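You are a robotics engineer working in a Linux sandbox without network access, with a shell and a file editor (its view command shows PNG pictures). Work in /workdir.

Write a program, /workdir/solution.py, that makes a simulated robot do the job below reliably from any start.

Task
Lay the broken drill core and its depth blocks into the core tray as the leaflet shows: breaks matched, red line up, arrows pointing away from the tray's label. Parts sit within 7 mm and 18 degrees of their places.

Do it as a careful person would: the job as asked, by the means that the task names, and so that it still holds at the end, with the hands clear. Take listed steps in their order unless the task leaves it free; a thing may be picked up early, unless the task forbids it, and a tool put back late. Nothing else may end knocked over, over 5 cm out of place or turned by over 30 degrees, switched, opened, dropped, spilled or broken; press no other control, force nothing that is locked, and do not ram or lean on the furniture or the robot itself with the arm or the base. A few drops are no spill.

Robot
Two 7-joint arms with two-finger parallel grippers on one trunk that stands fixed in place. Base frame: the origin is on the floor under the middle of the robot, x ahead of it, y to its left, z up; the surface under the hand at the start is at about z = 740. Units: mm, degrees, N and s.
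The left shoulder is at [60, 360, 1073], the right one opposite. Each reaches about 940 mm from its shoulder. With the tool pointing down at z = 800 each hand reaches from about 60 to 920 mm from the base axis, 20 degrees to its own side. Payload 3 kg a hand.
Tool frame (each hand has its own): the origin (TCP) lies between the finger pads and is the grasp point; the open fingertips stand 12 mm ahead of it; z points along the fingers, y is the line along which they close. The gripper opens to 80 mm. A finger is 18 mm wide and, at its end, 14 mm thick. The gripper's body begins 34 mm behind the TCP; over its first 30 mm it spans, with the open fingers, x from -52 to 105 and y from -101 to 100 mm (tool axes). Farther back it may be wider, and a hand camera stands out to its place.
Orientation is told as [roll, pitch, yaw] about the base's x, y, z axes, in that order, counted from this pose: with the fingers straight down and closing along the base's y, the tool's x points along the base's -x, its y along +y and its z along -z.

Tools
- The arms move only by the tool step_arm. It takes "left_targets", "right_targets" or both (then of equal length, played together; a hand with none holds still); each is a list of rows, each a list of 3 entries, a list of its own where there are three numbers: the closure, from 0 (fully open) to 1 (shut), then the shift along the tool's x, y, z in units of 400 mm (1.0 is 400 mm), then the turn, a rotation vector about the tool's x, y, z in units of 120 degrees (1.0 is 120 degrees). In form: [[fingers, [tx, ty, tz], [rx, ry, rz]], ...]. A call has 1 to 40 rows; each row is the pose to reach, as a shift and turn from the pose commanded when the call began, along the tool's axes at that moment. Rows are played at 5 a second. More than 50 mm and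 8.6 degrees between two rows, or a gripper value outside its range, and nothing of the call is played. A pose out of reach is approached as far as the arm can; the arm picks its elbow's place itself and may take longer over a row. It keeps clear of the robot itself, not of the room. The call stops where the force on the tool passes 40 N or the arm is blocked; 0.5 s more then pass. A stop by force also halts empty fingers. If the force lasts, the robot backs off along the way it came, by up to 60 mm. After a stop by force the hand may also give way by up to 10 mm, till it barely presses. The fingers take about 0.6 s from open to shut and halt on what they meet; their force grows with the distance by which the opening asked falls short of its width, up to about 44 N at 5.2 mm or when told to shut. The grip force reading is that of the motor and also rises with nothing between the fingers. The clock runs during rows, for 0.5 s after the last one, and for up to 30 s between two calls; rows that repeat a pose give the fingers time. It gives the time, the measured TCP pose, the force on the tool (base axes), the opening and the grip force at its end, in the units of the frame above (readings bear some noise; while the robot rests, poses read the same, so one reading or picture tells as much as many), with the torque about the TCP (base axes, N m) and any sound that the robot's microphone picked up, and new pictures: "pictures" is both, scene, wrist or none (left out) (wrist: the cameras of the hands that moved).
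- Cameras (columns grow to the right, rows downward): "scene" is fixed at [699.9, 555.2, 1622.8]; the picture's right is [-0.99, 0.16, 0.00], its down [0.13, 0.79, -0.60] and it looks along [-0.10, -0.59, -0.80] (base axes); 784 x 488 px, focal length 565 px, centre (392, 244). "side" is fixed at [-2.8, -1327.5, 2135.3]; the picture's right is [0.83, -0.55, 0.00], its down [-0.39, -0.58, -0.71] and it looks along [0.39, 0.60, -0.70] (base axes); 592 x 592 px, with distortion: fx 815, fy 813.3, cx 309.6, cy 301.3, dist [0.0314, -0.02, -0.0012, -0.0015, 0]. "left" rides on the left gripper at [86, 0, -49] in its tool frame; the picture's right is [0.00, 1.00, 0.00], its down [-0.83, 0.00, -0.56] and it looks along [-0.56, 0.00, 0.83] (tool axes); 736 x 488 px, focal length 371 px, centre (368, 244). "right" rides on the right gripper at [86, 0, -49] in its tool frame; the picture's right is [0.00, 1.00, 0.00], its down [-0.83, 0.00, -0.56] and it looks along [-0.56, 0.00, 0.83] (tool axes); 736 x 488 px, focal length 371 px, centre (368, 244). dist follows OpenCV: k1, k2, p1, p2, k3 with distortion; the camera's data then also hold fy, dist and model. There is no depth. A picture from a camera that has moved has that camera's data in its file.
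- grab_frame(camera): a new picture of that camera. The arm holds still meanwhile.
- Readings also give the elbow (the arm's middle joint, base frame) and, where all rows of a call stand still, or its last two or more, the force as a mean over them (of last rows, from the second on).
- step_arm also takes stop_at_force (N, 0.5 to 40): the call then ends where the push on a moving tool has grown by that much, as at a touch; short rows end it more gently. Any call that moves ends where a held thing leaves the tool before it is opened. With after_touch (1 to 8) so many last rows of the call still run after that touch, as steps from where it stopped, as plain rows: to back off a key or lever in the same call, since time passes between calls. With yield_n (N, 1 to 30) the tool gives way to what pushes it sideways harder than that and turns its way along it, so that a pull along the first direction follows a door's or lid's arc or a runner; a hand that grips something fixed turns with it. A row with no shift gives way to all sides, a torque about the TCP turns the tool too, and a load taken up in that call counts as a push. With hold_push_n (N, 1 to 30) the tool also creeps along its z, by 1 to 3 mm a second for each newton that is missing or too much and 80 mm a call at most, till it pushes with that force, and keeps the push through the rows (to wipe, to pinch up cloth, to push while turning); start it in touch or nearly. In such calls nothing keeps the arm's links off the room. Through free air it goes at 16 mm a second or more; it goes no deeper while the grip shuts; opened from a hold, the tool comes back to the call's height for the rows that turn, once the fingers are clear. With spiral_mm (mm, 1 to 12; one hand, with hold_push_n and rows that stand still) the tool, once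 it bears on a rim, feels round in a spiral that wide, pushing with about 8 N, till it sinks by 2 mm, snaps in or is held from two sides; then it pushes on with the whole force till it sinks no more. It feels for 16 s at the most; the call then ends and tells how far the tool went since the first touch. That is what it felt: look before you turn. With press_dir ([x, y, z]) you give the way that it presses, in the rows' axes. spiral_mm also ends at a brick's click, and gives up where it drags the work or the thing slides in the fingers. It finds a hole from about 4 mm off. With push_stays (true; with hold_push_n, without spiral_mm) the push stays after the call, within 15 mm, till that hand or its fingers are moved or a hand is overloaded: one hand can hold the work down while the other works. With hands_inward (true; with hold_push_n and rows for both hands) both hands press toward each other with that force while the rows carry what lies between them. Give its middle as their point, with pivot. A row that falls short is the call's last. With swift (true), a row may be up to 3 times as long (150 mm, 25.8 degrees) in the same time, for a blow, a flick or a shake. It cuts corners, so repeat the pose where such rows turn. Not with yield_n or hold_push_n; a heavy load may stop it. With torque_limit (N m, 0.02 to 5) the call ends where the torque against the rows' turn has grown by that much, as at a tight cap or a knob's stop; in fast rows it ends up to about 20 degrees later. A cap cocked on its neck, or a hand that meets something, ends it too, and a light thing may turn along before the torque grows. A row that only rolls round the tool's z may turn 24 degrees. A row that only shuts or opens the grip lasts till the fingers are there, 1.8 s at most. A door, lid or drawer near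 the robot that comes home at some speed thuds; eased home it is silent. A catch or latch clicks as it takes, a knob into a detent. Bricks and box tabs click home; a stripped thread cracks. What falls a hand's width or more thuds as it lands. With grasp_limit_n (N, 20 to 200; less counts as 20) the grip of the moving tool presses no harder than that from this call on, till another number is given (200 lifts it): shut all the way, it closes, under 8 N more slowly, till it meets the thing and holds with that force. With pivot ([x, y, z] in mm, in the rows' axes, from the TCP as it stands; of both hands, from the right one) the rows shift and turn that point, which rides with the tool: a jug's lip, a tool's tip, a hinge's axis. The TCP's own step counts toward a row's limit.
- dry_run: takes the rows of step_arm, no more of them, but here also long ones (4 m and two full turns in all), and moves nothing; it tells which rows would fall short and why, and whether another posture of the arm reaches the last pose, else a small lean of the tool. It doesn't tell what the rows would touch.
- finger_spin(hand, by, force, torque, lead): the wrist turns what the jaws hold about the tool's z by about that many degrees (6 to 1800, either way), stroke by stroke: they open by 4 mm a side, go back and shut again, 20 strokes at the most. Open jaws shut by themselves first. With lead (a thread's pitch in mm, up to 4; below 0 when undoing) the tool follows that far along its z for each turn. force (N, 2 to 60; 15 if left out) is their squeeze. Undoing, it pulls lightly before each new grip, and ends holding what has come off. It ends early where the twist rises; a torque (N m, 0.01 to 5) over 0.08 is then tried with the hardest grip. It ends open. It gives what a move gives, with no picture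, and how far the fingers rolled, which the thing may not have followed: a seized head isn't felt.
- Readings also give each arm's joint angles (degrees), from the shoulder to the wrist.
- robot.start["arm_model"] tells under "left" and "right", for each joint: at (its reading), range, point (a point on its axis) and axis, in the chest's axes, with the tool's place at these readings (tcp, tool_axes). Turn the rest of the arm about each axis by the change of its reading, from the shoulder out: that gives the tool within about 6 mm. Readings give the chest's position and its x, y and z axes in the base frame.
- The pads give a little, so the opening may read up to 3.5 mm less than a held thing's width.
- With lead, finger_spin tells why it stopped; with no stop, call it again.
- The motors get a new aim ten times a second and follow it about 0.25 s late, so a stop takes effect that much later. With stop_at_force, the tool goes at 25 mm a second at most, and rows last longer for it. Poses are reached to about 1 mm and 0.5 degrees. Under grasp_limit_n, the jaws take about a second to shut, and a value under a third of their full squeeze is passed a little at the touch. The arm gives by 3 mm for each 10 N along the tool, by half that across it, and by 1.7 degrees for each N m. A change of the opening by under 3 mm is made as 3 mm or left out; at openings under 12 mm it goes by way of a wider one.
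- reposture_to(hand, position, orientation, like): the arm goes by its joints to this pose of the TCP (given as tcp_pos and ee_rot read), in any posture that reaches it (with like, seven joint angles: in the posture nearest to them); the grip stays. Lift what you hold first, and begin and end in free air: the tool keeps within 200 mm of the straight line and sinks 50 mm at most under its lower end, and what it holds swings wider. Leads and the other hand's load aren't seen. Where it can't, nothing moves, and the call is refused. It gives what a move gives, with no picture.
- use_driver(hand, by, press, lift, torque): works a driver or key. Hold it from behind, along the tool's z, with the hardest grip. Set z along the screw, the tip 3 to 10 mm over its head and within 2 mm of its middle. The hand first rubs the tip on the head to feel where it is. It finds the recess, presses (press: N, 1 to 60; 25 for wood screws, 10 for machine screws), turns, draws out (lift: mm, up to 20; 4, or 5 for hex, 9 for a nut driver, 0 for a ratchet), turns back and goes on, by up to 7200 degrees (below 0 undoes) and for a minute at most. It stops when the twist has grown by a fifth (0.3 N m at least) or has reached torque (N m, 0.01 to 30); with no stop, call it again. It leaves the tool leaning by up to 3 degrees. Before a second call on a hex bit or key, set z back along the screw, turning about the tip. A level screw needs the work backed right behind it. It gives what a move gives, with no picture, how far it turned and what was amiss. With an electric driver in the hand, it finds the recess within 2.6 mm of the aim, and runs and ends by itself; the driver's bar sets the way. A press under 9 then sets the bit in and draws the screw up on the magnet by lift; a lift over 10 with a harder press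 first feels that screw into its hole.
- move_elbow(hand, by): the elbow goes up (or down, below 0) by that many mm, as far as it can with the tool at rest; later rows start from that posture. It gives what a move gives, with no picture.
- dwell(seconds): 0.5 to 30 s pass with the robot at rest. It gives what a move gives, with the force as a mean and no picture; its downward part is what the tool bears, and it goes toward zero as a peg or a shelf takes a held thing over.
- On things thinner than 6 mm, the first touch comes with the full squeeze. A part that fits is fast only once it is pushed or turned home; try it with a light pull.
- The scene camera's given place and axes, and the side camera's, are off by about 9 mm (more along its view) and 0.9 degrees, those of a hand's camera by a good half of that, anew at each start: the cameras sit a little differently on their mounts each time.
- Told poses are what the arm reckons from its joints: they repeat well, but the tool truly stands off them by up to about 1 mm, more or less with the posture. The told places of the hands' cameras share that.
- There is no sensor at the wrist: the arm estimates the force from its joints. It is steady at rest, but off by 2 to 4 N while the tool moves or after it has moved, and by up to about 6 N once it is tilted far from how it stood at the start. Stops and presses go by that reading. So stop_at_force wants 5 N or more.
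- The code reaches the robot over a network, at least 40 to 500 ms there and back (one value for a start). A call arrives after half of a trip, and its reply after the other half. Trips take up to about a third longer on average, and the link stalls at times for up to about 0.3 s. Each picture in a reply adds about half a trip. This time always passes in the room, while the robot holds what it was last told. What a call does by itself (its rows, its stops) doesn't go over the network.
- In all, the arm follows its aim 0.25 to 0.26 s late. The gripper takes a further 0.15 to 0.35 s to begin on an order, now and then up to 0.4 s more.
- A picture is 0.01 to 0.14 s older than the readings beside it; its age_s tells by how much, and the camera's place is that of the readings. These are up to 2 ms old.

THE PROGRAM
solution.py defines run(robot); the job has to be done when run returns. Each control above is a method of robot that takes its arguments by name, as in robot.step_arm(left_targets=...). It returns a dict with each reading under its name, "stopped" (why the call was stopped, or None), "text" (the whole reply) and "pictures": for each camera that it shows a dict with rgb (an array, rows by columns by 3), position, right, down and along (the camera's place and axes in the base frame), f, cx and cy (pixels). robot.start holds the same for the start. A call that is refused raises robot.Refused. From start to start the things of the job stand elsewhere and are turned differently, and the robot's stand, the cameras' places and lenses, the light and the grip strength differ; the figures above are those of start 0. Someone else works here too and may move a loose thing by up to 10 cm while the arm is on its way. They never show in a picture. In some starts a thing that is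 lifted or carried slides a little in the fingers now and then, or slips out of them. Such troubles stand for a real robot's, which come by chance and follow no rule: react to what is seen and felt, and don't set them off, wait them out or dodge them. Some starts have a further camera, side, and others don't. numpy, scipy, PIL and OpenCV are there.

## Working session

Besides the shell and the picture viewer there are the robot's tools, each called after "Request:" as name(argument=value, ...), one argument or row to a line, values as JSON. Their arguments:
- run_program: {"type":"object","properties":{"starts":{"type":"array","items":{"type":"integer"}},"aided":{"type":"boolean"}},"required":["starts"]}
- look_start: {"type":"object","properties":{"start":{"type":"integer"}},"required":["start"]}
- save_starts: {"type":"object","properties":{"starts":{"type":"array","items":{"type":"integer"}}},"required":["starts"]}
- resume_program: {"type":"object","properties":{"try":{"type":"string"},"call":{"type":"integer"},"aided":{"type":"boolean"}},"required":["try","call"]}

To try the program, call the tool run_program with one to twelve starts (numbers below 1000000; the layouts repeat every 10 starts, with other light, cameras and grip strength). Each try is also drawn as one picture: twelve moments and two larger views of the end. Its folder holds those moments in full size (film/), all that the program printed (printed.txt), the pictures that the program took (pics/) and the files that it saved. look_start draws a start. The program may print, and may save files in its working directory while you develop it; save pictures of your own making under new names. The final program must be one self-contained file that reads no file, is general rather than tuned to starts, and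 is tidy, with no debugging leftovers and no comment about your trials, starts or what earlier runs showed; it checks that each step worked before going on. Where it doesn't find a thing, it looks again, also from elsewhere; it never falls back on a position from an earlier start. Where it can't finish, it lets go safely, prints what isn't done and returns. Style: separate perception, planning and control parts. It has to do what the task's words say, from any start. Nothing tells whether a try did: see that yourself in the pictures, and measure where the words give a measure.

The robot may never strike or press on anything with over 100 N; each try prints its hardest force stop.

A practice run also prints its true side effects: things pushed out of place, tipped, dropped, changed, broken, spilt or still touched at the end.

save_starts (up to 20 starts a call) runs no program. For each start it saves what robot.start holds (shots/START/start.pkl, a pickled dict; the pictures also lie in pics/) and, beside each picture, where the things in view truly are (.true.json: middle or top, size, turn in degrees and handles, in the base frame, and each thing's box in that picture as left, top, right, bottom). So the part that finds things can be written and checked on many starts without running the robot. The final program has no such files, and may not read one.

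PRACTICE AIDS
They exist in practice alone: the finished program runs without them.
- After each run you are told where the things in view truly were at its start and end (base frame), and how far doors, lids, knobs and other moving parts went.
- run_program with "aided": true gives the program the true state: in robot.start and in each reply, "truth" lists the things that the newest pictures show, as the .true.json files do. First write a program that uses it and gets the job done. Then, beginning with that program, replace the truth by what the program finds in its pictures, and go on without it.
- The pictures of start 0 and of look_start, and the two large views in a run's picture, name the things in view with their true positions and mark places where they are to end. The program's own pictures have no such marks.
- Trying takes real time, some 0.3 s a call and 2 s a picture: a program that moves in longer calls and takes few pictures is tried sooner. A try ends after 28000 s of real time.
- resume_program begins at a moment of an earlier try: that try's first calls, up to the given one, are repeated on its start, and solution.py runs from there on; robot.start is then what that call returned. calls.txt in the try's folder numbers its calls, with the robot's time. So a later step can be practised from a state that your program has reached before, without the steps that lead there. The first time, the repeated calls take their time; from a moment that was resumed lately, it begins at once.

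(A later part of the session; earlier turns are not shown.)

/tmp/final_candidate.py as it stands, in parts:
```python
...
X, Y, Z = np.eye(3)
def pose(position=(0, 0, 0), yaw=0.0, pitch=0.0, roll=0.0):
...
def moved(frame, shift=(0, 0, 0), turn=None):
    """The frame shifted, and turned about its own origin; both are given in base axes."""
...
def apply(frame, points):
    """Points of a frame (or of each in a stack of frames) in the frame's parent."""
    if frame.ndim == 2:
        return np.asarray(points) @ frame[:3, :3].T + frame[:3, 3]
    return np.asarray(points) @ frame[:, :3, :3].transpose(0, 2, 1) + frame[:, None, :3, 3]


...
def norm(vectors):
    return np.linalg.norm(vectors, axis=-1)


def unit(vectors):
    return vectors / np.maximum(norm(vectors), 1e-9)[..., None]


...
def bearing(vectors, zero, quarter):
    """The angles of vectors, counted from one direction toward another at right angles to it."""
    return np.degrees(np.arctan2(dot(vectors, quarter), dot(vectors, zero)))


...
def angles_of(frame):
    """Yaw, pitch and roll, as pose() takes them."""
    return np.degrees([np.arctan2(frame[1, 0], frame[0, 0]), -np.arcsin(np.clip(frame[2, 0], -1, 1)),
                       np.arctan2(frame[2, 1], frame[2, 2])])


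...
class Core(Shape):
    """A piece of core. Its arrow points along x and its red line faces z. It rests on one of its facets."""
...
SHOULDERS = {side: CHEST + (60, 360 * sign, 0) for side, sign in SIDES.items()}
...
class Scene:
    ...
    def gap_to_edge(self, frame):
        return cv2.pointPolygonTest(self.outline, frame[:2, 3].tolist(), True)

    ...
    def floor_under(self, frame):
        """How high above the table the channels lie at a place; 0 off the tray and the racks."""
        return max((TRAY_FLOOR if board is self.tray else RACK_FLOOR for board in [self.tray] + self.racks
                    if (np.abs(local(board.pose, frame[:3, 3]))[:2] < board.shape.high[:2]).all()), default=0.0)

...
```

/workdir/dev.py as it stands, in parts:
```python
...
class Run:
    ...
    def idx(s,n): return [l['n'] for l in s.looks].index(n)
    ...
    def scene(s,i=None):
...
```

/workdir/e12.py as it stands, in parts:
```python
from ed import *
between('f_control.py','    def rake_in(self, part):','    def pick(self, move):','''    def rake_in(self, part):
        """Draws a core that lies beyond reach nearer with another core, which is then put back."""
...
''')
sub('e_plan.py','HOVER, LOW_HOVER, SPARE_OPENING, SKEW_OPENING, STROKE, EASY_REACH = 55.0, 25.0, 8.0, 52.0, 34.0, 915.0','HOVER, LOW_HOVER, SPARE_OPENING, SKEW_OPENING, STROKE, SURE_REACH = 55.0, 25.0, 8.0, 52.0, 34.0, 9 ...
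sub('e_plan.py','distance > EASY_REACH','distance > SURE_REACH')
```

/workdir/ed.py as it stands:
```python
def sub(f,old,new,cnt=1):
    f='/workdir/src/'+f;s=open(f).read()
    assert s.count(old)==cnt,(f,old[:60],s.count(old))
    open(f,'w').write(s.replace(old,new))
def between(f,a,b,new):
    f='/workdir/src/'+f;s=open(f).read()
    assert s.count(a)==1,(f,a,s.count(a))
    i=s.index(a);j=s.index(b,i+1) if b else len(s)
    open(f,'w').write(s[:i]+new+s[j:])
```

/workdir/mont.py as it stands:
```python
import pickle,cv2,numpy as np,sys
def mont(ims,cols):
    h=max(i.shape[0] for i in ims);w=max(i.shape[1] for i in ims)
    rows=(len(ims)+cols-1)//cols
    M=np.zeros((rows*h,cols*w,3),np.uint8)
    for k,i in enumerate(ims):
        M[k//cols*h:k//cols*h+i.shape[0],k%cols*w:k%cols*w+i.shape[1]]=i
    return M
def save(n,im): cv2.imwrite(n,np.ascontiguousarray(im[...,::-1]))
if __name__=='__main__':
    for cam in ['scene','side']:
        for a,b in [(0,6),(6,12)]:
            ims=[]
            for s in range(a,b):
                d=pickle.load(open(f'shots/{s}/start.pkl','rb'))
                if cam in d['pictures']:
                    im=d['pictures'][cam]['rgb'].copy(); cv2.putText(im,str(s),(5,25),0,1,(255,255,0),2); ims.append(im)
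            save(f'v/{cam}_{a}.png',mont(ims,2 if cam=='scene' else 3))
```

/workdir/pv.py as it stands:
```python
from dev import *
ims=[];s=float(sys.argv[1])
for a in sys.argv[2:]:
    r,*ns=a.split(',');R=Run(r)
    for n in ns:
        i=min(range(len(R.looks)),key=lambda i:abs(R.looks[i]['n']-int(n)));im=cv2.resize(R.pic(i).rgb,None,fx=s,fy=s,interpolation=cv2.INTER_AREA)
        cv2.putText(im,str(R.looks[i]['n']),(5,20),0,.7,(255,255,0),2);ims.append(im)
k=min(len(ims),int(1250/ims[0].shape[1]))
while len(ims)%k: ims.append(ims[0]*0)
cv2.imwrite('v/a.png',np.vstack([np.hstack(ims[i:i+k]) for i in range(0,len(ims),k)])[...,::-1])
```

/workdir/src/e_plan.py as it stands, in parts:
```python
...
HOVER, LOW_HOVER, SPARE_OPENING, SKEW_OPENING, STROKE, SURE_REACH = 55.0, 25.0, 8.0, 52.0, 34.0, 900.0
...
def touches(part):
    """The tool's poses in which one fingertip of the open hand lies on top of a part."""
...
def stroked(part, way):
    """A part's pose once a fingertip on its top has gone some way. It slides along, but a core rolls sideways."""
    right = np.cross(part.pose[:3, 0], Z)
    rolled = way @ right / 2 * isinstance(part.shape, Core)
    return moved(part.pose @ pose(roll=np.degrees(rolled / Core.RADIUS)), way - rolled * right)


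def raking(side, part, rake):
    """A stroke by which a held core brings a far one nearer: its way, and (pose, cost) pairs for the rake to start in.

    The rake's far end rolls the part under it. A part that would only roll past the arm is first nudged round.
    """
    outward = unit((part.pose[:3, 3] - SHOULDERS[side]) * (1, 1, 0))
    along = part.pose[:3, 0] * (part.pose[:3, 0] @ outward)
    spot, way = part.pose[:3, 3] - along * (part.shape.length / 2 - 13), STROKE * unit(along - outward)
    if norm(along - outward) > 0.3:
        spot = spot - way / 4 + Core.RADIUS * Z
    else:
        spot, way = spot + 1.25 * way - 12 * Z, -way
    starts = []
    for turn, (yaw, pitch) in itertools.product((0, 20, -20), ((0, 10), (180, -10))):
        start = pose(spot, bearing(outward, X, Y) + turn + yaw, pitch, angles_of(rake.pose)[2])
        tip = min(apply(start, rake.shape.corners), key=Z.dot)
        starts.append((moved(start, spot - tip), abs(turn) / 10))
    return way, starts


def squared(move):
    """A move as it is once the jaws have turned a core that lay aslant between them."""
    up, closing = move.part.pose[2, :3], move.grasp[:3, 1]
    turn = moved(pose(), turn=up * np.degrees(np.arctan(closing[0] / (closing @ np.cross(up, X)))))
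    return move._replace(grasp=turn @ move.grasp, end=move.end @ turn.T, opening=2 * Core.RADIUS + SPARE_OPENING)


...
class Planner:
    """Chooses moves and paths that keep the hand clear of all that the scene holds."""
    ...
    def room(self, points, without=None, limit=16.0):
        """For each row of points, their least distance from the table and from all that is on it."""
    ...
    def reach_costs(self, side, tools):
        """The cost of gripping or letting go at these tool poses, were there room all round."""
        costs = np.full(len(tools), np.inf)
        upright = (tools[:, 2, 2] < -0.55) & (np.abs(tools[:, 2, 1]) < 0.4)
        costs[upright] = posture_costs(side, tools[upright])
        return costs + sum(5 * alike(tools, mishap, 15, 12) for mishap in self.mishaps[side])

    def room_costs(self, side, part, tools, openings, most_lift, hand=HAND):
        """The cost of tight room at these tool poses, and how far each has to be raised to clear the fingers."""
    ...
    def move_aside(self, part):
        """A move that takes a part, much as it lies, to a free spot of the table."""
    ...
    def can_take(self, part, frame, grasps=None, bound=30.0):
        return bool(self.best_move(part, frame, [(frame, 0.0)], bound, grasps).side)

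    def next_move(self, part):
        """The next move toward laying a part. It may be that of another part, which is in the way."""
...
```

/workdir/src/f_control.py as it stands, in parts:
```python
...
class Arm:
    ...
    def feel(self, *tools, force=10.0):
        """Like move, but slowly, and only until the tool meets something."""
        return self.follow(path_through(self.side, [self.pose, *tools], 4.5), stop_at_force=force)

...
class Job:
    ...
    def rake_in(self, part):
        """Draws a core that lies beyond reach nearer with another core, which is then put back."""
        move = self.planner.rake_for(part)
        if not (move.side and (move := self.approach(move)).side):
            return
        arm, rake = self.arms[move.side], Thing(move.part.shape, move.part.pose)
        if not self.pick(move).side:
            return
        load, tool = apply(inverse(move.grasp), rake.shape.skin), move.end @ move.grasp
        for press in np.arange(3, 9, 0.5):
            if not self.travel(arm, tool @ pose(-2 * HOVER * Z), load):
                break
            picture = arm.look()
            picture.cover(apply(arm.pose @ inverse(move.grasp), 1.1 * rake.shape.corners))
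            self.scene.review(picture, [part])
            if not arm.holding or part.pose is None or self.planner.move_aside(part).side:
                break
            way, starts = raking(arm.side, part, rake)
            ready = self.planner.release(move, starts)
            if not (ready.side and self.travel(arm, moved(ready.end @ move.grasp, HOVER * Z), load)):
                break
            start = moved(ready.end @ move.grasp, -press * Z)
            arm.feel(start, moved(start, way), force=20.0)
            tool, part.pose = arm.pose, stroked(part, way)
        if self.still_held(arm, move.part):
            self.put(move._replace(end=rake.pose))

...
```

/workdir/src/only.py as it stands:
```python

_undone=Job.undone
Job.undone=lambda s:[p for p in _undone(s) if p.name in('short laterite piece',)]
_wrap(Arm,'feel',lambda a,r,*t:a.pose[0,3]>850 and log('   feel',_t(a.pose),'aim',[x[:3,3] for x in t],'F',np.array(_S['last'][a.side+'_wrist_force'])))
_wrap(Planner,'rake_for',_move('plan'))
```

```bash
cd /workdir && cat src/d_scene.py; cat runs/043_start33/printed.txt | tail -30
```

```text
class Scene:
    """What is known of the table and of the things on it."""
    DOUBTFUL, FAIR, SURE, BEYOND_DOUBT, LIKELIER = 0.22, 0.35, 0.5, 0.8, 1.12

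    def __init__(self):
        self.parts = [Part(name, shape, pose((x, y, TRAY_FLOOR - shape.low[2])))
                      for y, row in LEAFLET for name, x, shape in row]
        self.tray, self.racks = Thing(TRAY), []
        self.height = TABLE_HEIGHT
        self.bare, self.outline = np.zeros(GROUND.shape[:2], bool), None
        self.leaflet, self.clutter = None, cKDTree(np.empty((0, 3)))

    def boards(self):
        return [] if self.tray.pose is None else [self.tray, Thing(LABEL, self.tray.pose)] + self.racks

    def known_parts(self, without=None):
        return [part for part in self.parts if part.pose is not None and part is not without]

    def parts_shown(self, picture, spot, radius):
        """The parts around a spot that a picture shows whole."""
        return [part for part in self.known_parts()
                if norm(part.pose[:3, 3] - spot) < radius and picture.shows(apply(part.pose, part.shape.corners)).all()]

    def things(self, without=None):
        return self.boards() + self.known_parts(without)

    def solids(self, without=None):
        return self.things(without) + ([self.leaflet] if self.leaflet else [])

    def places(self, part):
        return [self.tray.pose @ part.place @ turn for turn in part.shape.symmetries]

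    def misfit(self, part, frame=None):
        """How far a part is, or would be at some pose, off its place, in mm and in degrees."""
        frame = part.pose if frame is None else frame
        if frame is None:
            return np.inf, np.inf
        steps = inverse(np.array(self.places(part))) @ frame
        return norm(steps[0, :3, 3]), norm(turn_of(steps)).min()

    def find_tray(self, pictures):
        """Finds the tray roughly, and its label's end by the colour."""
        label = grid(np.arange(-182, -164, 3), np.arange(-60, 61, 10), [5]).reshape(-1, 3)
        pale = [picture.share("pale") for picture in pictures]
        self.tray.pose = max(next(board_guesses(pictures, TRAY, self.height), [])[::2], default=None,
                             key=lambda guess: seen_share(pictures, pale, apply(guess, label)).mean())
        return self.tray.pose is not None

    def calibrate(self, pictures, cameras):
        """Fits the tray's pose and the cameras' mounts together; at first without the channels, which look alike."""
        found = Fit(self.tray.pose, 0.0, 0)
        for _ in range(3):
            for shape, reaches in ((PLAIN_TRAY, (40, 30, 22, 16, 12)), (TRAY, (8, 6, 5, 3, 2, 1, 1))):
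                found = fit(pictures, shape, moved(found.pose, (TABLE_HEIGHT - found.pose[2, 3]) * Z), (), reaches,
                            (20, 20, 4, 0.05, 0.05, 5), cameras=cameras)
            if found.score > self.BEYOND_DOUBT:
                break
        self.tray.pose, self.height = found.pose, found.pose[2, 3]
        return found.score > 0.7

    def fit_board(self, pictures, shape, guess):
        views = sorted(pictures, key=lambda picture: -picture.shows(apply(guess, shape.corners)).sum())[:4]
        return fit(views, shape, guess, self.known_parts(), (7, 5, 3, 2, 1.5), (10, 10, 0.3, 0.05, 0.05, 4))

    def measure_tray(self, picture):
        """Refines the tray's pose from close by."""
        found = fit([picture], TRAY, self.tray.pose, self.known_parts(), (4, 2, 1, 1), (0.5, 2, 0.1, 0.02, 0.02, 0.3))
        if found.score > self.FAIR:
            self.tray.pose = moved(found.pose, (self.height - found.pose[2, 3]) * Z)

    def find_racks(self, pictures):
        fits = [max((self.fit_board(pictures, RACK, guess) for guess in guesses[:2]), key=score_of)
                for guesses in board_guesses(pictures, RACK, self.height)]
        self.racks = [Thing(RACK, found.pose) for found in fits if found.score > 0.25]

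    def find_clutter(self, triples, pictures):
        """Maps all else that stands up from the table as a cloud of points, with the room under it taken as solid."""
        def unexplained(points):
            points = points[(points[:, 2] > self.height + 25) & ~vacant(pictures, points)]
            for thing in self.solids():
                points = points[thing.distance(points, 30) > 25]
            return points

        known = [apply(thing.pose, thing.shape.corners) for thing in self.solids()]
        cloud = unexplained(np.concatenate([stereo_points(*order, known) for first, middle, last in triples
                                            for order in ((first, last, middle), (middle, last, first))]))
        cloud = thinned(cloud[cKDTree(cloud).query_ball_point(cloud, 10, return_length=True) >= 10], 4)
        beneath = thinned(np.concatenate([cloud - drop * Z for drop in range(8, 400, 8)]), 8)
        self.clutter = cKDTree(np.concatenate([cloud, unexplained(beneath)]))

    def note_bare_table(self, picture):
        points = GROUND + self.height * Z
        steep = unit(picture.eye - points)[..., 2] > 0.5
        self.bare |= steep & (sample(picture.open * picture.share("table"), picture.project(points)) > 0.7)

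    def find_outline(self):
        """The table's outline: the hull of the bare patches that hang together with the tray."""
        points = GROUND + self.height * Z
        tray = self.tray.distance(points, 10) < 5
        top = ndimage.binary_opening(self.bare, iterations=2) | tray
        labels = ndimage.label(ndimage.binary_dilation(top, iterations=6))[0]
        self.outline = cv2.convexHull(np.float32(points[top & (labels == labels[tray][0]), :2]))

    def gap_to_edge(self, frame):
        return cv2.pointPolygonTest(self.outline, frame[:2, 3].tolist(), True)

    def over_table(self, frame):
        rows, columns = np.abs(GROUND[:, 0, 0] - frame[0, 3]) < 22, np.abs(GROUND[0, :, 1] - frame[1, 3]) < 22
        foot = np.array([[*frame[:2, 3], self.height]])
        return self.bare[rows][:, columns].any() or any(board.distance(foot, 60)[0] < 60 for board in self.boards())

    def floor_under(self, frame):
        """How high above the table the channels lie at a place; 0 off the tray and the racks."""
        return max((TRAY_FLOOR if board is self.tray else RACK_FLOOR for board in [self.tray] + self.racks
                    if (np.abs(local(board.pose, frame[:3, 3]))[:2] < board.shape.high[:2]).all()), default=0.0)

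    def gap_to_things(self, part, points, limit):
        return min(thing.distance(points, limit).min() for thing in self.solids(part))

    def plausible(self, pictures, part, frame):
        """Whether a pose puts a part on the table, in no other thing's room and nowhere seen to be empty."""
        body = apply(frame, 0.6 * part.shape.skin)
        return (self.over_table(frame) and 0 < body[:, 2].min() - self.height < 60
                and self.gap_to_things(part, body, 1) > 0
                and all(seen_through(picture, part.shape, frame) < 0.3 for picture in pictures))

    def let_down(self, shape, frame, eye):
        """A level pose, slid along the line of sight until the shape bears on the table, a rack or the tray."""
        ray, floor = (eye - frame[:3, 3]) / (eye[2] - frame[2, 3]), self.height + self.floor_under(frame)
        skin = apply(frame, shape.skin)
        shifts = (floor - apply(frame, shape.corners)[:, 2].min() + np.arange(16)[:, None]) * ray
        depths = -np.min([board.distance(skin + shifts[:, None], 1) for board in self.boards()], axis=(0, 2))
        return moved(frame, shifts[np.argmax(depths < 1.5)])

    def fit_lying(self, views, part, frame):
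        """Fits a part near a pose, given that it lies level."""
        rest, rolls = part.shape.rests_near(frame)[0], isinstance(part.shape, Core)
        yaw, _, roll = angles_of(frame @ inverse(rest))
        level = pose(frame[:3, 3], yaw, 0, roll * rolls) @ moved(rest, -rest[:3, 3])
        found = fit_part(views, part.shape, self.let_down(part.shape, level, views[0].eye), self.things(part),
                         slack=(8, 8, 0.05, 15 if rolls else 0.2, 0.2, 15), axes=pose(yaw=yaw))
        return found._replace(score=found.score * self.LIKELIER)

    def weighed(self, views, part, found):
        """A fit with its score weighed by how usual its pose is, and by whether the part's print confirms it."""
        frame = found.pose
        if isinstance(part.shape, Core):
            oddness = mark_hidden(views, frame) + abs(frame[2, 0])
        else:
            oddness = 2 * ((frame[2, 2] < 0.95) - max(print_seen(view, part.shape, frame) for view in views))
        oddness -= 2 * np.less(self.misfit(part, frame), (5, 12)).all()
        return found._replace(score=found.score / self.LIKELIER ** oddness)

    def best_fit(self, pictures, views, part, guesses):
        """The best plausible fit of a part to some of the pictures, from any of some rough poses.

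        Where a part has room to lie level, it is unlikely to hang above that in much the same attitude.
        """
        fits, size = [], norm(part.shape.high)
        for guess in guesses:
            free = fit_part(views, part.shape, guess, self.things(part))
            if free.score > 0.1:
                lying = self.fit_lying(views, part, free.pose)
                rise = free.pose[2, 3] - lying.pose[2, 3]
                if rise < 3 and alike(free.pose, lying.pose, 15, np.degrees(7 / size)):
                    free = free._replace(pose=lying.pose)
                elif alike(free.pose, lying.pose, 60, np.degrees(max(rise, 7) / size)):
                    afloat = self.gap_to_things(part, apply(lying.pose, part.shape.skin), 1) > -4
                    free = free._replace(score=free.score / self.LIKELIER ** (4 * afloat))
                fits += [lying, free]
        return max((self.weighed(views, part, found) for found in fits if self.plausible(pictures, part, found.pose)),
                   key=score_of, default=NO_FIT)

    def sighting(self, pictures, part, spot):
        """The best fit of a part to the patch of colour at a spot."""
        def best_of(attitudes):
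            return self.best_fit(pictures, views, part, rough_poses(views, part.shape, spot, attitudes))

        found, views = NO_FIT, None
        for _ in range(2):
            spot = np.r_[spot[:2], self.height + 20]
            if views != (views := best_views(pictures, part.shape, spot)):
                found = best_of(part.shape.outlines)
                if found.score < self.BEYOND_DOUBT and self.gap_to_things(part, spot[None], 35) < 35:
                    found = max(found, best_of(part.shape.leanings), key=score_of)
            if found.score > self.DOUBTFUL:
                spot = found.pose[:3, 3]
        return found

    def find_parts(self, pictures):
        """Looks for all parts that have no known pose. Doubtful sightings are kept as clues."""
        missing = [part for part in self.parts if part.pose is None and not part.held]
        sightings = [(self.sighting(pictures, part, spot), part) for part in missing
                     for spot in spots_like(pictures, part.shape, self.height) if self.over_table(pose(spot))]
        for found, part in sorted(sightings, key=lambda pair: -pair[0].score):
            if part.pose is None and found.score > self.DOUBTFUL and self.plausible([], part, found.pose):
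                if found.score > self.SURE:
                    part.pose = found.pose
                    self.clutter = cKDTree(self.clutter.data[part.distance(self.clutter.data, 30) > 25])
                elif not any(alike(clue, found.pose, 30, 180) for clue in part.clues):
                    part.clues.append(found.pose)

    def measure(self, picture, part):
        """Fits a part anew near its known pose, or notes that it isn't there."""
        views = [picture]
        found = max(self.weighed(views, part, self.fit_lying(views, part, part.pose)),
                    self.best_fit(views, views, part, [part.pose]), key=score_of)
        if found.score < self.BEYOND_DOUBT:
            found = max(found, self.sighting(views, part, part.pose[:3, 3]), key=score_of)
        frames = found.pose @ np.array(part.shape.symmetries)
        frame = frames[norm(turn_of(inverse(part.pose) @ frames)).argmin()]
        if found.score > (self.DOUBTFUL if alike(frame, part.pose, 4, 8) else self.FAIR):
            part.pose = frame
        else:
            part.lose()

    def review(self, picture, sought=()):
        """Takes in a new picture: measures the sought parts anew, and notes which others have left or turned up."""
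        self.note_bare_table(picture)
        for part in self.known_parts():
            if part not in sought and seen_through(picture, part.shape, part.pose) > 0.4:
                part.lose()
        for part in sought:
            self.measure(picture, part)
        self.find_parts([picture])

    def measure_grasp(self, picture, part, tool, grasp):
        """The tool's pose in the frame of the part that it holds, as the picture shows it."""
        slack = (4, 0.4, 4, 6 if isinstance(part.shape, Core) else 1, 8, 1)
        best = Fit(tool @ inverse(grasp), self.FAIR, 0)
        for x, z, pitch in [(0, 0, 0)] + list(itertools.product((0, -10, 10), (4,), (0, -15, 15))):
            guess = tool @ pose((x, 0, z), 0, pitch) @ inverse(grasp)
            best = max(best, fit([picture], part.shape, guess, slack=slack, axes=tool), key=score_of)
            if best.score > 0.7:
                break
        return inverse(best.pose) @ tool
stroke 3 3 [ 996. -532.  758.]
  0 z -2.9 moved 0.0 [0.4, 0.4, -0.4] ([946.0, -537.0, 798.0], 8)
  7 z -3.3 moved 4.1 [1.9, 0.7, -1.9] ([945.0, -530.0, 799.0], 7)
  14 z -3.5 moved 5.1 [1.5, 0.6, -2.6] ([944.0, -525.0, 798.0], 6)
  20 z -3.4 moved 5.1 [1.0, 0.8, -3.3] ([944.0, -516.0, 799.0], 6)
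  27 z -2.8 moved 5.1 [1.0, 0.4, -3.5] ([942.0, -510.0, 799.0], 6)
  34 z -2.9 moved 5.1 [1.1, -0.6, -1.9] ([941.0, -504.0, 799.0], 6)
  after 5.1
stroke 5 9 [ 995. -527.  758.]
  0 z -4.6 moved 0.0 [1.2, 1.1, -2.2] ([945.0, -532.0, 797.0], 6)
  7 z -5.4 moved 3.0 [-0.5, -0.1, 0.7] ([945.0, -526.0, 797.0], 5)
  14 z -6.8 moved 7.1 [1.5, 0.7, 0.3] ([944.0, -518.0, 796.0], 3)
  20 z -7.3 moved 10.2 [1.1, 1.7, 0.0] ([942.0, -511.0, 796.0], 3)
  27 z -7.9 moved 13.2 [-0.1, 1.1, 0.5] ([941.0, -505.0, 796.0], 3)
  34 z -9.0 moved 17.3 [-1.4, 1.0, 0.5] ([940.0, -498.0, 794.0], 2)
  after 17.3
stroke 8 12 [ 992. -510.  758.]
  0 z -7.6 moved 0.0 [-1.3, -0.1, -2.9] ([943.0, -515.0, 796.0], 2)
  7 z -8.6 moved 0.0 [-0.8, -0.5, -0.2] ([941.0, -509.0, 795.0], 2)
  14 z -9.5 moved 4.0 [-0.5, 0.6, 0.3] ([941.0, -501.0, 795.0], 2)
  20 z -10.0 moved 7.1 [0.7, 1.0, 0.3] ([939.0, -494.0, 794.0], 2)
  27 z -11.4 moved 11.0 [0.2, 1.5, 0.7] ([938.0, -487.0, 793.0], 2)
  34 z -12.7 moved 12.2 [0.7, 1.0, -2.3] ([937.0, -482.0, 792.0], 2)
  after 12.2
```

```bash
cd /workdir && cp -r src src_bak8 && cat > e13.py <<'E'
from ed import *
between('e_plan.py','def raking(side, part, rake):','def squared(move):','''def raking(side, part, rake):
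    """The stroke in which a held core's far end rolls another nearer: its way, and (pose, cost) pairs to start in."""
    outward = unit((part.pose[:3, 3] - SHOULDERS[side]) * (1, 1, 0))
    along = part.pose[:3, 0] * (part.pose[:3, 0] @ outward)
    way, starts = STROKE * unit(along - outward), []
    spot = part.pose[:3, 3] - along * (part.shape.length / 2 - 13) - way / 4 + Core.RADIUS * Z
    for turn, (yaw, pitch) in itertools.product((0, 20, -20), ((0, 14), (180, -14))):
        start = pose(spot, bearing(outward, X, Y) + turn + yaw, pitch, angles_of(rake.pose)[2])
        tip = min(apply(start, rake.shape.corners), key=Z.dot)
        starts.append((moved(start, spot - tip), abs(turn) / 10))
    return way, starts


''')
sub('f_control.py','''        """Draws a core that lies beyond reach nearer with another core, which is then put back."""
''','''        """Rolls a core that lies beyond reach nearer with another core, which is then put back.

        That rake tilts up in the fingers as it bears on the core, so each stroke goes a little deeper.
        """
''')
sub('f_control.py','for press in np.arange(3, 9, 0.5):','for press in range(3, 16, 4):')
sub('f_control.py','or self.planner.move_aside(part).side:','or self.planner.next_move(part).side:')
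sub('f_control.py','arm.feel(start, moved(start, way), force=20.0)','arm.feel(start, moved(start, way - 4 * Z), force=20.0)')
E
python e13.py && python mkres.py 041 63 src/only.py && awk 'length>120' src/[a-z]_*.py; sed -n 1,200p runs/041_start33/log.txt | cut -c1-200 | sed -n 1,40p
```

```text
2097 solution.py
 61   379 survey True [ 764.8 -158.7  739.7][-90.    0.    0.1] 2 racks, leaflet [  0.  108.8  -0.1] missing ['short marl piece'] 156s
 61   379   SEARCHED yellow depth block True
 61   379   SEARCHED short laterite piece True
 61   379   SEARCHED long laterite piece True
 61   379   SEARCHED short sandstone piece True
 61   379   SEARCHED long sandstone piece True
 61   379   SEARCHED green depth block True
 61   379   SEARCHED long marl piece True
 63   412    FOUND short marl piece [ 818.  -539.4  765.7][-89.9   0.   -0.2] 
 63   412   SEARCHED short marl piece True
 63   412   SEARCHED long limestone piece True
 63   412   SEARCHED short limestone piece True
 63   412   SEARCHED red depth block True
 63   412   SEARCHED short basalt piece True
 63   412   SEARCHED long basalt piece True
 63   412   SEARCHED short granite piece True
 63   412   SEARCHED long granite piece True
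 63   412   SEARCHED white depth block True
 63   412 LAY short laterite piece [ 998.1 -530.3  757.7][-171.    -0.    -0.6]
 63   412   SEARCHED short laterite piece True
 63   412   plan NO MOVE
 63   412   plan long granite piece right 12.8 squar open 44 lift 0.0 REST [ 951.2 -534.9  800.1][-10.3  10.    0.6] 2.0s
 65   421    measure long granite piece [ 607.4 -420.   757.7][71.3  0.   1.1]  scores [9.8 9.8 9.8]
 65   421   refined long granite piece right 12.8 squar open 44 lift 0.0 REST [ 951.2 -534.9  800.1][-10.3  10.    0.6] 0.0s
 67   426    grip r 0 gap 36.0 [ 599.2 -441.9  767.9] yaw -105 tilt 50 lean 4 F [0.4 0.  1.1]
 72   440    measure short laterite piece [ 999.2 -530.7  757.7][-170.9   -0.    -0.5]  scores [9.8 9.9 9.9]
 74   448    feel [ 926.1 -496.7  811.2] yaw 173 tilt 40 lean 3 aim [array([ 930.8, -531.1,  810.9]), array([ 925.4, -497.5,  810.9])] F [ 1.   0.6 -2.7]
 76   450    measure short laterite piece [1001.5 -548.7  757.7][-170.7   -0.1  -66.7]  scores [0.  0.  6.7 6.2 6.1 5.4 7.4 7.2 7.2 8.2 7.4]
 76   450   release long granite piece right 62.0 squar open 44 lift 0.0 REST [ 959.  -541.7  800.1][-31.3  10.    1.1] 0.0s
 79   460    feel [ 935.5 -496.8  809.8] yaw 152 tilt 40 lean 3 aim [array([ 940.6, -529.8,  810.4]), array([ 935.1, -496.2,  810.3])] F [ 0.4  0.9 -3. ]
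 81   464    measure short laterite piece [ 999.4 -536.4  757.7][-171.1   -0.   -19.2]  scores [1.8 5.3 5.3 9.5 6.  9.5]
 84   474    feel [ 925.  -503.   810.5] yaw 173 tilt 40 lean 4 aim [array([ 931. , -536.4,  809.9]), array([ 925.8, -502.8,  809.9])] F [ 0.6  0.9 -1.2]
 86   477    measure short laterite piece [ 999.6 -536.3  757.7][-171.1   -0.   -19. ]  scores [0.2 0.  9.5 5.1 9.5]
 89   487    feel [ 926.3 -502.7  809.4] yaw 173 tilt 40 lean 3 aim [array([ 931.2, -536.2,  809.4]), array([ 926. , -502.6,  809.4])] F [-0.9  1.7 -1.8]
 91   489    measure short laterite piece [ 999.5 -536.4  757.7][-171.1   -0.   -19.1]  scores [0.2 0.  9.6 6.2 9.6]
 94   500    feel [ 925.1 -502.5  809. ] yaw 173 tilt 40 lean 4 aim [array([ 931.1, -536.3,  808.9]), array([ 925.8, -502.7,  808.9])] F [ 0.2  0.2 -2.1]
 96   502    measure short laterite piece [ 999.3 -536.3  757.7][-171.1   -0.   -18.9]  scores [0.3 0.  9.5 6.3 9.5]
 99   512    feel [ 925.6 -502.8  808.8] yaw 173 tilt 40 lean 3 aim [array([ 930.9, -536.2,  808.4]), array([ 925.6, -502.6,  808.4])] F [ 1.3 -0.2 -1.7]
101   515    measure short laterite piece [ 999.8 -536.2  757.7][-171.2   -0.   -18.9]  scores [0.2 0.  9.6 5.8 9.6]
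104   525    feel [ 926.6 -503.   807.7] yaw 172 tilt 40 lean 3 aim [array([ 931.4, -536.2,  807.9]), array([ 926.1, -502.6,  807.9])] F [ 0.6  0.9 -3. ]
```

Request:
resume_program(
  try="041_start33",
  call=193,
)

```text
start 33: the program ran to its end; ended at 1298 s after 364 calls; force stops 0; side effects: none; picture: runs/044_start33/film.png
truly, at the start (base frame, mm): yellow depth block middle [588.0, -174.0, 760.0], turned 167.0 degrees; short laterite piece middle [905.0, -544.0, 758.0], turned -172.0 degrees; long laterite piece middle [749.0, 337.0, 758.0], turned 142.0 degrees; short sandstone piece middle [635.0, -16.0, 758.0], turned -107.0 degrees; long sandstone piece middle [750.0, -519.0, 766.0], turned -90.0 degrees; green depth block middle [607.0, 122.0, 760.0], turned 31.0 degrees; long marl piece middle [682.0, 221.0, 766.0], turned -90.0 degrees; short marl piece middle [818.0, -539.0, 766.0], turned -90.0 degrees; long limestone piece middle [666.0, -654.0, 758.0], turned -28.0 degrees; short limestone piece middle [601.0, 245.0, 758.0], turned 179.0 degrees; red depth block middle [622.0, -286.0, 760.0], turned 164.0 degrees; short basalt piece middle [750.0, -397.0, 766.0], turned -90.0 degrees; long basalt piece middle [750.0, 106.0, 766.0], turned -90.0 degrees; short granite piece middle [915.0, 209.0, 758.0], turned -78.0 degrees; long granite piece middle [607.0, -423.0, 758.0], turned 71.0 degrees; white depth block middle [593.0, -100.0, 760.0], turned 134.0 degrees
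truly, at the end (base frame, mm): yellow depth block middle [824.0, -17.0, 765.0], turned 91.0 degrees; short laterite piece middle [973.0, -385.0, 758.0], turned -169.0 degrees; long laterite piece middle [749.0, 337.0, 758.0], turned 142.0 degrees; short sandstone piece middle [635.0, -16.0, 758.0], turned -107.0 degrees; long sandstone piece middle [681.0, -514.0, 766.0], turned -90.0 degrees; green depth block middle [607.0, 122.0, 760.0], turned 31.0 degrees; long marl piece middle [682.0, 221.0, 766.0], turned -90.0 degrees; short marl piece middle [818.0, -541.0, 766.0], turned -89.0 degrees; long limestone piece middle [669.0, -624.0, 758.0], turned -14.0 degrees; short limestone piece middle [601.0, 245.0, 758.0], turned 179.0 degrees; red depth block middle [622.0, -286.0, 760.0], turned 164.0 degrees; short basalt piece middle [750.0, -396.0, 766.0], turned -90.0 degrees; long basalt piece middle [750.0, 106.0, 766.0], turned -90.0 degrees; short granite piece middle [915.0, 209.0, 758.0], turned -78.0 degrees; long granite piece middle [846.0, -487.0, 778.0], turned 13.0 degrees; white depth block middle [593.0, -100.0, 760.0], turned 134.0 degrees
The long limestone piece slipped out of the hand.
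The long granite piece slipped out of the hand.
The long sandstone piece slipped out of the hand.
The long sandstone piece slipped out of the hand.
The long limestone piece slipped out of the hand.
Not done: the short laterite piece is not at its place in the tray.
```

```bash
cd /workdir && grep -v SEARCHED runs/044_start33/log.txt | grep -E "laterite|feel|plan|grip|LOST|short " | sed 's/  */ /g; s/array//g; s/ piece//; s/scores.*//' | cut -c1-170 | head -110
```

```text
 0 0 LAY short laterite [ 998.1 -530.3 757.7][-171. -0. -0.6]
 0 0 plan NO MOVE
 0 0 plan long granite right 14.1 squar open 44 lift 0.0 REST [ 952.9 -535.3 802.5][-10.3 14. 0.6] 2.1s
 5 427 grip r 0 gap 36.0 [ 598.6 -442.7 767. ] yaw -99 tilt 50 lean 8 F [ 1.4 0.1 -0.2]
 10 441 measure short laterite [ 999.4 -531. 757.7][-170.9 -0. -0.5] 
 10 441 plan NO MOVE
 12 449 feel [ 928.9 -496.8 811.2] yaw 178 tilt 37 lean 8 aim [([ 933.8, -530.8, 814.7]), ([ 928.5, -497.2, 810.7])] F [ 0.5 1. -0.4]
 14 452 measure short laterite [ 996.3 -513.9 757.7][-171.2 -0. 53.9] 
 14 452 plan NO MOVE
 17 461 feel [ 925.7 -480.7 807.3] yaw 179 tilt 37 lean 8 aim [([ 930.4, -514.5, 810.6]), ([ 925.2, -480.9, 806.6])] F [ 0.6 2.2 -0.2]
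 19 464 measure short laterite [ 993.1 -496.9 757.7][-171.3 0. 108.2] 
 19 464 plan NO MOVE
 22 474 feel [ 921.2 -465.3 802.4] yaw 180 tilt 37 lean 8 aim [([ 927. , -498.5, 806.7]), ([ 921.9, -464.8, 802.7])] F [ 0.6 1.2 -1.7]
 24 478 measure short laterite [ 990.7 -479.9 757.7][-171.4 -0.1 136.4] 
 24 478 plan NO MOVE
 27 488 feel [ 919.2 -448.6 798.4] yaw -179 tilt 37 lean 8 aim [([ 924.3, -482.3, 802.7]), ([ 919.2, -448.7, 798.5])] F [-0.5 1.8 -1.5]
 34 508 grip r 44 gap 44.1 [ 601. -440.5 767.5] yaw -104 tilt 38 lean 5 F [2.3 0.3 1.3]
 43 522 measure short laterite [ 988.6 -468.3 757.7][-171.6 0. -167.5] 
 43 522 plan NO MOVE
 43 522 plan long granite right 10.3 squar open 44 lift 0.0 REST [ 942.6 -475.1 802.4][-6.7 14. 0.2] 0.2s
 48 534 grip r 0 gap 36.0 [ 606.2 -431.5 767.8] yaw -114 tilt 50 lean -5 F [ 2. -0.4 -0.7]
 54 549 measure short laterite [ 989.5 -468.2 757.7][-171.2 -0. -161.6] 
 54 549 plan NO MOVE
 56 557 feel [ 929.1 -440.6 807.9] yaw 168 tilt 36 lean -5 aim [([ 934.4, -474.9, 811.8]), ([ 929.2, -441.3, 807.8])] F [ 0. 0.9 -1. ]
 58 560 measure short laterite [ 986.2 -451.5 757.7][-171.3 -0. -106.7] 
 58 560 plan NO MOVE
 61 569 feel [ 925.5 -425.5 804.3] yaw 170 tilt 36 lean -4 aim [([ 931. , -458.9, 807.8]), ([ 925.8, -425.3, 803.8])] F [ 1. 1.7 -1.2]
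 63 571 measure short laterite [ 983.7 -434.8 757.7][-170.9 -0. -54.9] 
 63 571 plan NO MOVE
 66 581 feel [ 922.3 -408.9 800.2] yaw 171 tilt 36 lean -5 aim [([ 928.4, -442.9, 803.8]), ([ 923. , -409.4, 799.8])] F [-0.6 2.1 0.5]
 68 587 measure short laterite [ 981.1 -418.1 757.7][-170.9 -0. -0.1] 
 68 587 plan NO MOVE
 72 598 short right [ 920.7 -393.2 799.3] yaw 172 tilt 37 lean -4 aim [ 920.3 -393.5 795.8] yaw 172 tilt 36 lean -5 q [ -11. 71. 13. 61. -21. 13. -166.]
 72 598 feel [ 920.7 -393.2 799.3] yaw 172 tilt 37 lean -4 aim [([ 925.7, -427.1, 799.8]), ([ 920.3, -393.5, 795.8])] F [0. 0.2 3.6]
 80 622 grip r 44 gap 43.8 [ 606.6 -427.7 768.9] yaw -110 tilt 33 lean -2 F [2.4 0.6 0.7]
 90 636 measure short laterite [ 979.8 -400.4 757.7][-169.1 -0. 54.9] 
 90 636 plan NO MOVE
 90 636 plan long limestone right 13.0 squar open 44 lift 0.0 REST [ 931.7 -419.3 802.9][17.5 14. -0. ] 0.2s
 95 649 grip r 0 gap 36.0 [ 645.7 -638.6 767.4] yaw -21 tilt 32 lean -12 F [ 0.4 1.2 -0.4]
 98 654 short right [ 674.3 -599.8 921.6] yaw -13 tilt 30 lean -14 aim [ 874.8 -411.4 921.4] yaw 24 tilt 20 lean -13 q [-22. 23. -1. 119. -44. 15. 34.]
104 672 measure short laterite [ 979.9 -400.4 757.7][-169.1 0. 54.9] 
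104 672 LAY short laterite [ 979.9 -400.4 757.7][-169.1 0. 54.9]
104 672 plan NO MOVE
104 672 plan long granite right 14.4 squar open 44 lift 0.0 REST [ 935.7 -421.6 802.4][17.5 14. 0.6] 0.3s
110 689 grip r 0 gap 36.0 [ 598.6 -441. 767.8] yaw 78 tilt 33 lean -13 F [ 1.6 0.5 -0.7]
113 695 measure short laterite [ 979.5 -400.5 757.7][-169.1 -0. 55.4] 
113 695 plan NO MOVE
115 704 feel [ 908.5 -392.2 811.4] yaw 24 tilt 20 lean -13 aim [([ 914.6, -425.7, 814.7]), ([ 908.2, -392.3, 810.7])] F [ 0. 1. -0.7]
118 713 measure short laterite [ 976.2 -383.5 757.7][-169.6 -0. 108.4] 
118 713 plan NO MOVE
122 726 grip r 44 gap 43.8 [ 598.4 -439.9 768.3] yaw 79 tilt 31 lean -15 F [0.6 0.2 0.5]
130 745 measure short laterite [ 976.5 -383.3 757.7][-169.3 -0. 108. ] 
130 745 plan NO MOVE
130 745 plan long granite right 17.2 squar open 44 lift 4.8 REST [ 932.4 -404.9 802.5][18.5 14. 0.2] 0.3s
135 757 grip r 0 gap 36.0 [ 599. -439.6 767.3] yaw 75 tilt 31 lean -9 F [-0.7 0.4 0.2]
138 763 measure short laterite [ 976.1 -383.6 757.7][-169.5 -0. 107.1] 
138 763 plan NO MOVE
144 778 grip r 44 gap 44.1 [ 599.9 -437.5 767.4] yaw 76 tilt 31 lean -9 F [1.6 0.2 0.4]
153 799 measure short laterite [ 976.5 -383.5 757.7][-169.3 -0. 107.1] 
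153 799 plan NO MOVE
153 799 plan long granite right 17.0 squar open 44 lift 4.9 REST [ 932.2 -405. 802.4][18.5 14. -0.5] 0.3s
159 814 grip r 0 gap 36.0 [ 598.9 -438.8 767.7] yaw 75 tilt 31 lean -9 F [-0.9 0.4 1.2]
162 820 measure short laterite [ 976. -383.3 757.7][-169.7 -0. 106.6] 
162 820 plan NO MOVE
166 832 grip r 44 gap 44.1 [ 600. -438. 768.] yaw 75 tilt 30 lean -10 F [0.6 1.2 0.5]
175 852 measure short laterite [ 976.5 -383.6 757.7][-169.3 -0. 108.8] 
179 863 LAY short laterite [ 976.5 -383.6 757.7][-169.3 -0. 108.8]
179 863 plan NO MOVE
179 863 plan long granite right 17.1 squar open 44 lift 4.8 REST [ 932.3 -405. 802.4][18.5 14. -0.1] 0.3s
184 877 grip r 0 gap 36.0 [ 600. -436.6 767.7] yaw 75 tilt 31 lean -9 F [0.3 0.8 0.8]
187 883 measure short laterite [ 976.4 -383.4 757.7][-169.6 -0. 108.8] 
187 883 plan NO MOVE
189 889 short right [ 795.8 -424.6 922.8] yaw 44 tilt 21 lean -6 aim [ 600.5 -436.7 792.7] yaw 75 tilt 31 lean -9 q [-14. 36. 8. 96. 12. 33. -60.]
196 908 measure short laterite [ 976.7 -383.5 757.7][-169.4 -0. 109. ] 
196 908 plan NO MOVE
196 908 plan NO MOVE
203 928 measure short laterite [ 976.7 -383.6 757.7][-169.3 -0. 109.4] 
203 928 plan NO MOVE
203 928 plan NO MOVE
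209 947 measure short laterite [ 976.2 -383.5 757.7][-169.3 -0. 109.8] 
209 947 LAY short laterite [ 976.2 -383.5 757.7][-169.3 -0. 109.8]
209 947 plan NO MOVE
209 947 plan long sandstone right 21.9 squar open 44 lift 5.4 REST [ 925.5 -393.1 803.7][-1.5 14. -1.7] 0.2s
213 961 grip r 0 gap 35.7 [ 748.6 -499.8 777.6] yaw 88 tilt 40 lean -3 F [1.7 1.4 0.5]
216 968 measure short laterite [ 975.6 -383.6 757.7][-169.1 -0. 110.9] 
216 968 plan NO MOVE
221 982 grip r 44 gap 43.8 [ 749. -500.1 777.6] yaw 89 tilt 43 lean -1 F [1.1 2.4 0.5]
231 998 measure short laterite [ 976.2 -383.5 757.7][-169.3 -0. 110.3] 
231 998 plan NO MOVE
231 998 plan long sandstone right 18.7 squar open 44 lift 4.9 REST [ 925.5 -393.5 803.6][-1.5 14. -0.7] 0.3s
235 1010 grip r 0 gap 35.7 [ 748. -499.9 777.7] yaw 88 tilt 30 lean -3 F [0.2 0.7 0.4]
238 1017 measure short laterite [ 975.6 -383.6 757.7][-169. -0. 111.] 
238 1017 plan NO MOVE
242 1029 grip r 44 gap 43.8 [ 748.1 -499.6 777.1] yaw 88 tilt 31 lean -3 F [ 1.3 -0.6 0.7]
251 1044 measure short laterite [ 976.4 -383.5 757.7][-169.3 -0. 109.9] 
251 1044 plan NO MOVE
251 1044 plan long sandstone right 20.1 squar open 44 lift 5.5 REST [ 925.8 -393.3 803.7][-1.5 14. -1.2] 0.2s
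255 1054 grip r 0 gap 35.7 [ 747.7 -500.6 777.7] yaw 88 tilt 30 lean -3 F [0.5 1.1 0.8]
258 1061 measure short laterite [ 975.8 -383.6 757.7][-169. -0. 110.9] 
258 1061 plan NO MOVE
262 1072 grip r 44 gap 43.8 [ 748. -500.5 778.2] yaw 89 tilt 31 lean -3 F [0.9 0. 0.3]
271 1087 measure short laterite [ 976.4 -383.6 757.7][-169.1 -0. 110.3] 
276 1095 LAY short laterite [ 976.4 -383.6 757.7][-169.1 -0. 110.3]
276 1095 plan NO MOVE
276 1095 plan long sandstone right 19.9 squar open 44 lift 5.5 REST [ 925.8 -393.5 803.6][-1.5 14. -1. ] 0.3s
280 1106 grip r 0 gap 35.7 [ 747.3 -500.7 778.5] yaw 88 tilt 30 lean -3 F [ 0.3 -0.3 2.4]
288 1122 measure short laterite [ 976.6 -383.3 757.7][-169.2 -0. 110.1] 
288 1122 plan NO MOVE
288 1122 plan long limestone right 22.6 squar open 44 lift 5.6 REST [ 927.8 -390.4 803. ][-1.5 14. 0.1] 0.3s
294 1136 grip r 0 gap 36.0 [ 641.4 -632.6 768.9] yaw -27 tilt 36 lean 22 F [2. 1.8 1.3]
```

```bash
cd /workdir && cat dev.py | head -60; cat > t63.py <<'E'
from dev import *
R=Run('044');i=R.idx(130);S=R.scene(i+1);P=Planner(S);p=S.parts[1]
print(p.pose[:3,3],angles_of(p.pose),S.gap_to_edge(p.pose),S.floor_under(p.pose))
g=touches(p)
c=g.costs+P.reach_costs('right',p.pose@g.tools);print(np.sort(c)[:10])
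k=np.argsort(c)[:200];k=k[np.isfinite(c[k])]
print(P.room_costs('right',p,p.pose@g.tools[k],g.openings[k],0)[0])
for way in apply(pose(yaw=angles_of(p.pose)[0]), STROKE * np.array([Y, -Y, X, -X])):
    for count in range(1,4):
        end=stroked(p,count*way)
        print(way,count,S.gap_to_edge(end),P.room(apply(end[None], p.shape.skin) + 4 * Z, p),P.can_take(p,end))
E
python t63.py
```

```text
import os
os.environ['OMP_NUM_THREADS']='1';os.environ['OPENBLAS_NUM_THREADS']='1'
import glob,pickle,re,time,sys
from mont import mont,save
for f in sorted(glob.glob('/workdir/src/[a-z]_*.py')): exec(compile(open(f).read(),f,'exec'))
np.set_printoptions(precision=2,suppress=True,linewidth=170)
TR={0:(715,-259),1:(765,-59),2:(715,-109),3:(765,-159),4:(715,-109),5:(715,-259),6:(715,-159),7:(715,-159),8:(715,-59),9:(715,-59)}
def toolof(o,side):
    r,p,y=o[side+'_ee_rot'];return pose(o[side+'_tcp_pos'],y,p,r)@np.diag([-1.,1,-1,1])
def fingers(gap):
    out=[]
    for s in(1,-1):
        out.append(np.array([(x,s*(gap/2+y),z) for x in(-9.5,9.5) for y,z in((0,12.5),(14,12.5),(0,-7),(16,-7))]))
        out.append(np.array([(x,s*(gap/2+y),z) for x in(-11,11) for y,z in((9,-6),(17,-6),(14,-34),(28,-30))]))
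    return out
def picof(o,cams,side=None):
    side=side or o['side'];T=toolof(o,side)
    return Picture(o['pictures'][side],cams[side],[apply(T,c) for c in fingers(o[side+'_finger_gap'])])
def draw(p,items,im=None,others=(),g=1.3,s=1):
    if im is None: im=cv2.resize(np.clip(p.rgb*g,0,255).astype(np.uint8),None,fx=s,fy=s,interpolation=cv2.INTER_CUBIC)
    for sh,T in items:
        e=find_edges(p,sh,T,[o for o in others if o.pose is not T],3)
        if e is None: continue
        for a,w in zip(p.project(apply(T,e.points)),e.weights):
            u,v=((a+.5)*s-.5).round().astype(int);im[max(v,0):v+min(s,2),max(u,0):u+min(s,2)]=(0,255,0) if w>.5 else (255,0,255)
    return im
def load(f):
    d=pickle.load(open(f,'rb'));l,r,T=pickle.load(open(f.replace('out.pkl','cal.pkl'),'rb'))
    cams={k:Camera() for k in('left','right')};cams['left'].__dict__.update(l);cams['right'].__dict__.update(r)
    P=[picof(o,cams) for o in d['out'] if o['tag']!='finger']
    return P,T,TRUTH(int(re.search(r'start(\d+)',f)[1])),cams
def TRUTH(s):
    import json
    T={}
    for st in (s%10,s%10+10):
        for f in sorted(glob.glob(f'/workdir/shots/{st}/pics/*.true.json')):
            for t in json.load(open(f))['things']: T.setdefault(t['name'],t)
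    return T
SETS=[f.replace('cal.pkl','out.pkl') for f in sorted(glob.glob('/workdir/runs/00[56]_*/cal.pkl'))]
SH={n:s for _,r in LEAFLET for n,_,s in r}
class Run:
    def __init__(s,name):
        s.dir=glob.glob(f'/workdir/runs/{name}*')[0] if '/' not in name else name
        s.d=pickle.load(open(s.dir+'/state.pkl','rb'));s.looks=s.d['looks'];s.start=int(re.search(r'start(\d+)',s.dir)[1])
        s.files=[f for f in sorted(glob.glob(s.dir+'/pics/*.png'),key=lambda f:int(os.path.basename(f).split('_')[0])) if '/000_' not in f]
        s.cams={k:Camera() for k in SIDES}
        for k in SIDES: s.cams[k].__dict__.update(s.d['cams'][k])
    def idx(s,n): return [l['n'] for l in s.looks].index(n)
    def pic(s,i):
        l=s.looks[i];return Picture(dict(l['shot'],rgb=np.ascontiguousarray(cv2.imread(s.files[i])[...,::-1])),s.cams[l['side']],list(l['covers']))
    def scene(s,i=None):
        v=s.d['survey'];d=v if i is None else s.looks[i]['scene']
        S=Scene();S.tray.pose=d['tray'];S.height=v['tray'][2,3];S.racks=[Thing(RACK,r) for r in d['racks']];S.bare=v['bare'].copy();S.clutter=cKDTree(v['obst'])
        if v['leaflet']: S.leaflet=Thing(leaflet_stand(v['leaflet'][0]),v['leaflet'][1])
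        for p,T,h in zip(S.parts,d['parts'],d['held']):p.pose=T;p.held=h
        for a,b in zip(s.looks[:(i or 0)],s.looks[1:]):
            for p,A,B in zip(S.parts,a['scene']['parts'],b['scene']['parts']):
                if A is None and B is not None: S.clutter=cKDTree(S.clutter.data[Thing(p.shape,B).distance(S.clutter.data,30)>25])
        S.find_outline();return S
def part_of(S,name): return [p for p in S.parts if p.name.startswith(name)][0]
[ 976.52 -383.3   757.71] [-169.31   -0.01  107.98] 59.47528076171876 0.0
[5.98 5.98 6.07 6.07 6.32 6.38 6.42 6.55 6.55 6.58]
[inf inf inf inf inf inf inf inf inf inf inf inf inf inf inf inf inf inf inf inf inf inf inf inf inf inf inf inf inf inf inf inf inf inf inf inf inf inf inf inf inf inf
 inf inf inf inf inf inf inf inf inf inf inf inf inf inf inf inf inf inf inf inf inf inf inf inf inf inf inf inf inf inf inf inf inf inf inf inf inf inf inf inf inf inf]
[  6.31 -33.41   0.  ] 1 56.32171630859375 [-3.52] False
[  6.31 -33.41   0.  ] 2 53.16815185546875 [3.99] False
[  6.31 -33.41   0.  ] 3 50.01458740234375 [4.07] False
[-6.31 33.41  0.  ] 1 62.62884521484375 [-31.2] False
[-6.31 33.41  0.  ] 2 65.7823486328125 [-37.96] False
[-6.31 33.41  0.  ] 3 68.9359130859375 [-40.] False
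[-33.41  -6.31   0.  ] 1 92.8851318359375 [-13.63] False
[-33.41  -6.31   0.  ] 2 126.2950439453125 [-7.33] False
[-33.41  -6.31   0.  ] 3 159.70489501953125 [-3.23] True
[33.41  6.31  0.  ] 1 26.06536865234375 [-22.55] False
[33.41  6.31  0.  ] 2 -7.344482421875 [-22.13] False
[33.41  6.31  0.  ] 3 -40.75439453125 [-0.08] False
```

```bash
cd /workdir && python pv.py .55 044,130,115,118 2>&1 | tail -2; python pv.py .7 044,130,118; cat >> t63.py <<'E'
print(S.leaflet.pose[:3,3],angles_of(S.leaflet.pose),apply(S.leaflet.pose,S.leaflet.shape.corners))
d=S.clutter.data;print(d[norm(d-p.pose[:3,3])<120][::20])
E
python t63.py | tail -22
```

```text
[5.98 5.98 6.07 6.07 6.32 6.38 6.42 6.55 6.55 6.58]
[inf inf inf inf inf inf inf inf inf inf inf inf inf inf inf inf inf inf inf inf inf inf inf inf inf inf inf inf inf inf inf inf inf inf inf inf inf inf inf inf inf inf
 inf inf inf inf inf inf inf inf inf inf inf inf inf inf inf inf inf inf inf inf inf inf inf inf inf inf inf inf inf inf inf inf inf inf inf inf inf inf inf inf inf inf]
[  6.31 -33.41   0.  ] 1 56.32171630859375 [-3.52] False
[  6.31 -33.41   0.  ] 2 53.16815185546875 [3.99] False
[  6.31 -33.41   0.  ] 3 50.01458740234375 [4.07] False
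[-6.31 33.41  0.  ] 1 62.62884521484375 [-31.2] False
[-6.31 33.41  0.  ] 2 65.7823486328125 [-37.96] False
[-6.31 33.41  0.  ] 3 68.9359130859375 [-40.] False
[-33.41  -6.31   0.  ] 1 92.8851318359375 [-13.63] False
[-33.41  -6.31   0.  ] 2 126.2950439453125 [-7.33] False
[-33.41  -6.31   0.  ] 3 159.70489501953125 [-3.23] True
[33.41  6.31  0.  ] 1 26.06536865234375 [-22.55] False
[33.41  6.31  0.  ] 2 -7.344482421875 [-22.13] False
[33.41  6.31  0.  ] 3 -40.75439453125 [-0.08] False
[ 873.59 -158.7   739.72] [-90.  -0.   0.] [[ 873.59   43.3   739.72]
 [1041.02   43.3   739.72]
 [1041.02   43.3  1029.72]
 [ 873.59 -380.7   739.72]
 [1041.02 -380.7   739.72]
 [1041.02 -380.7  1029.72]]
[]
```

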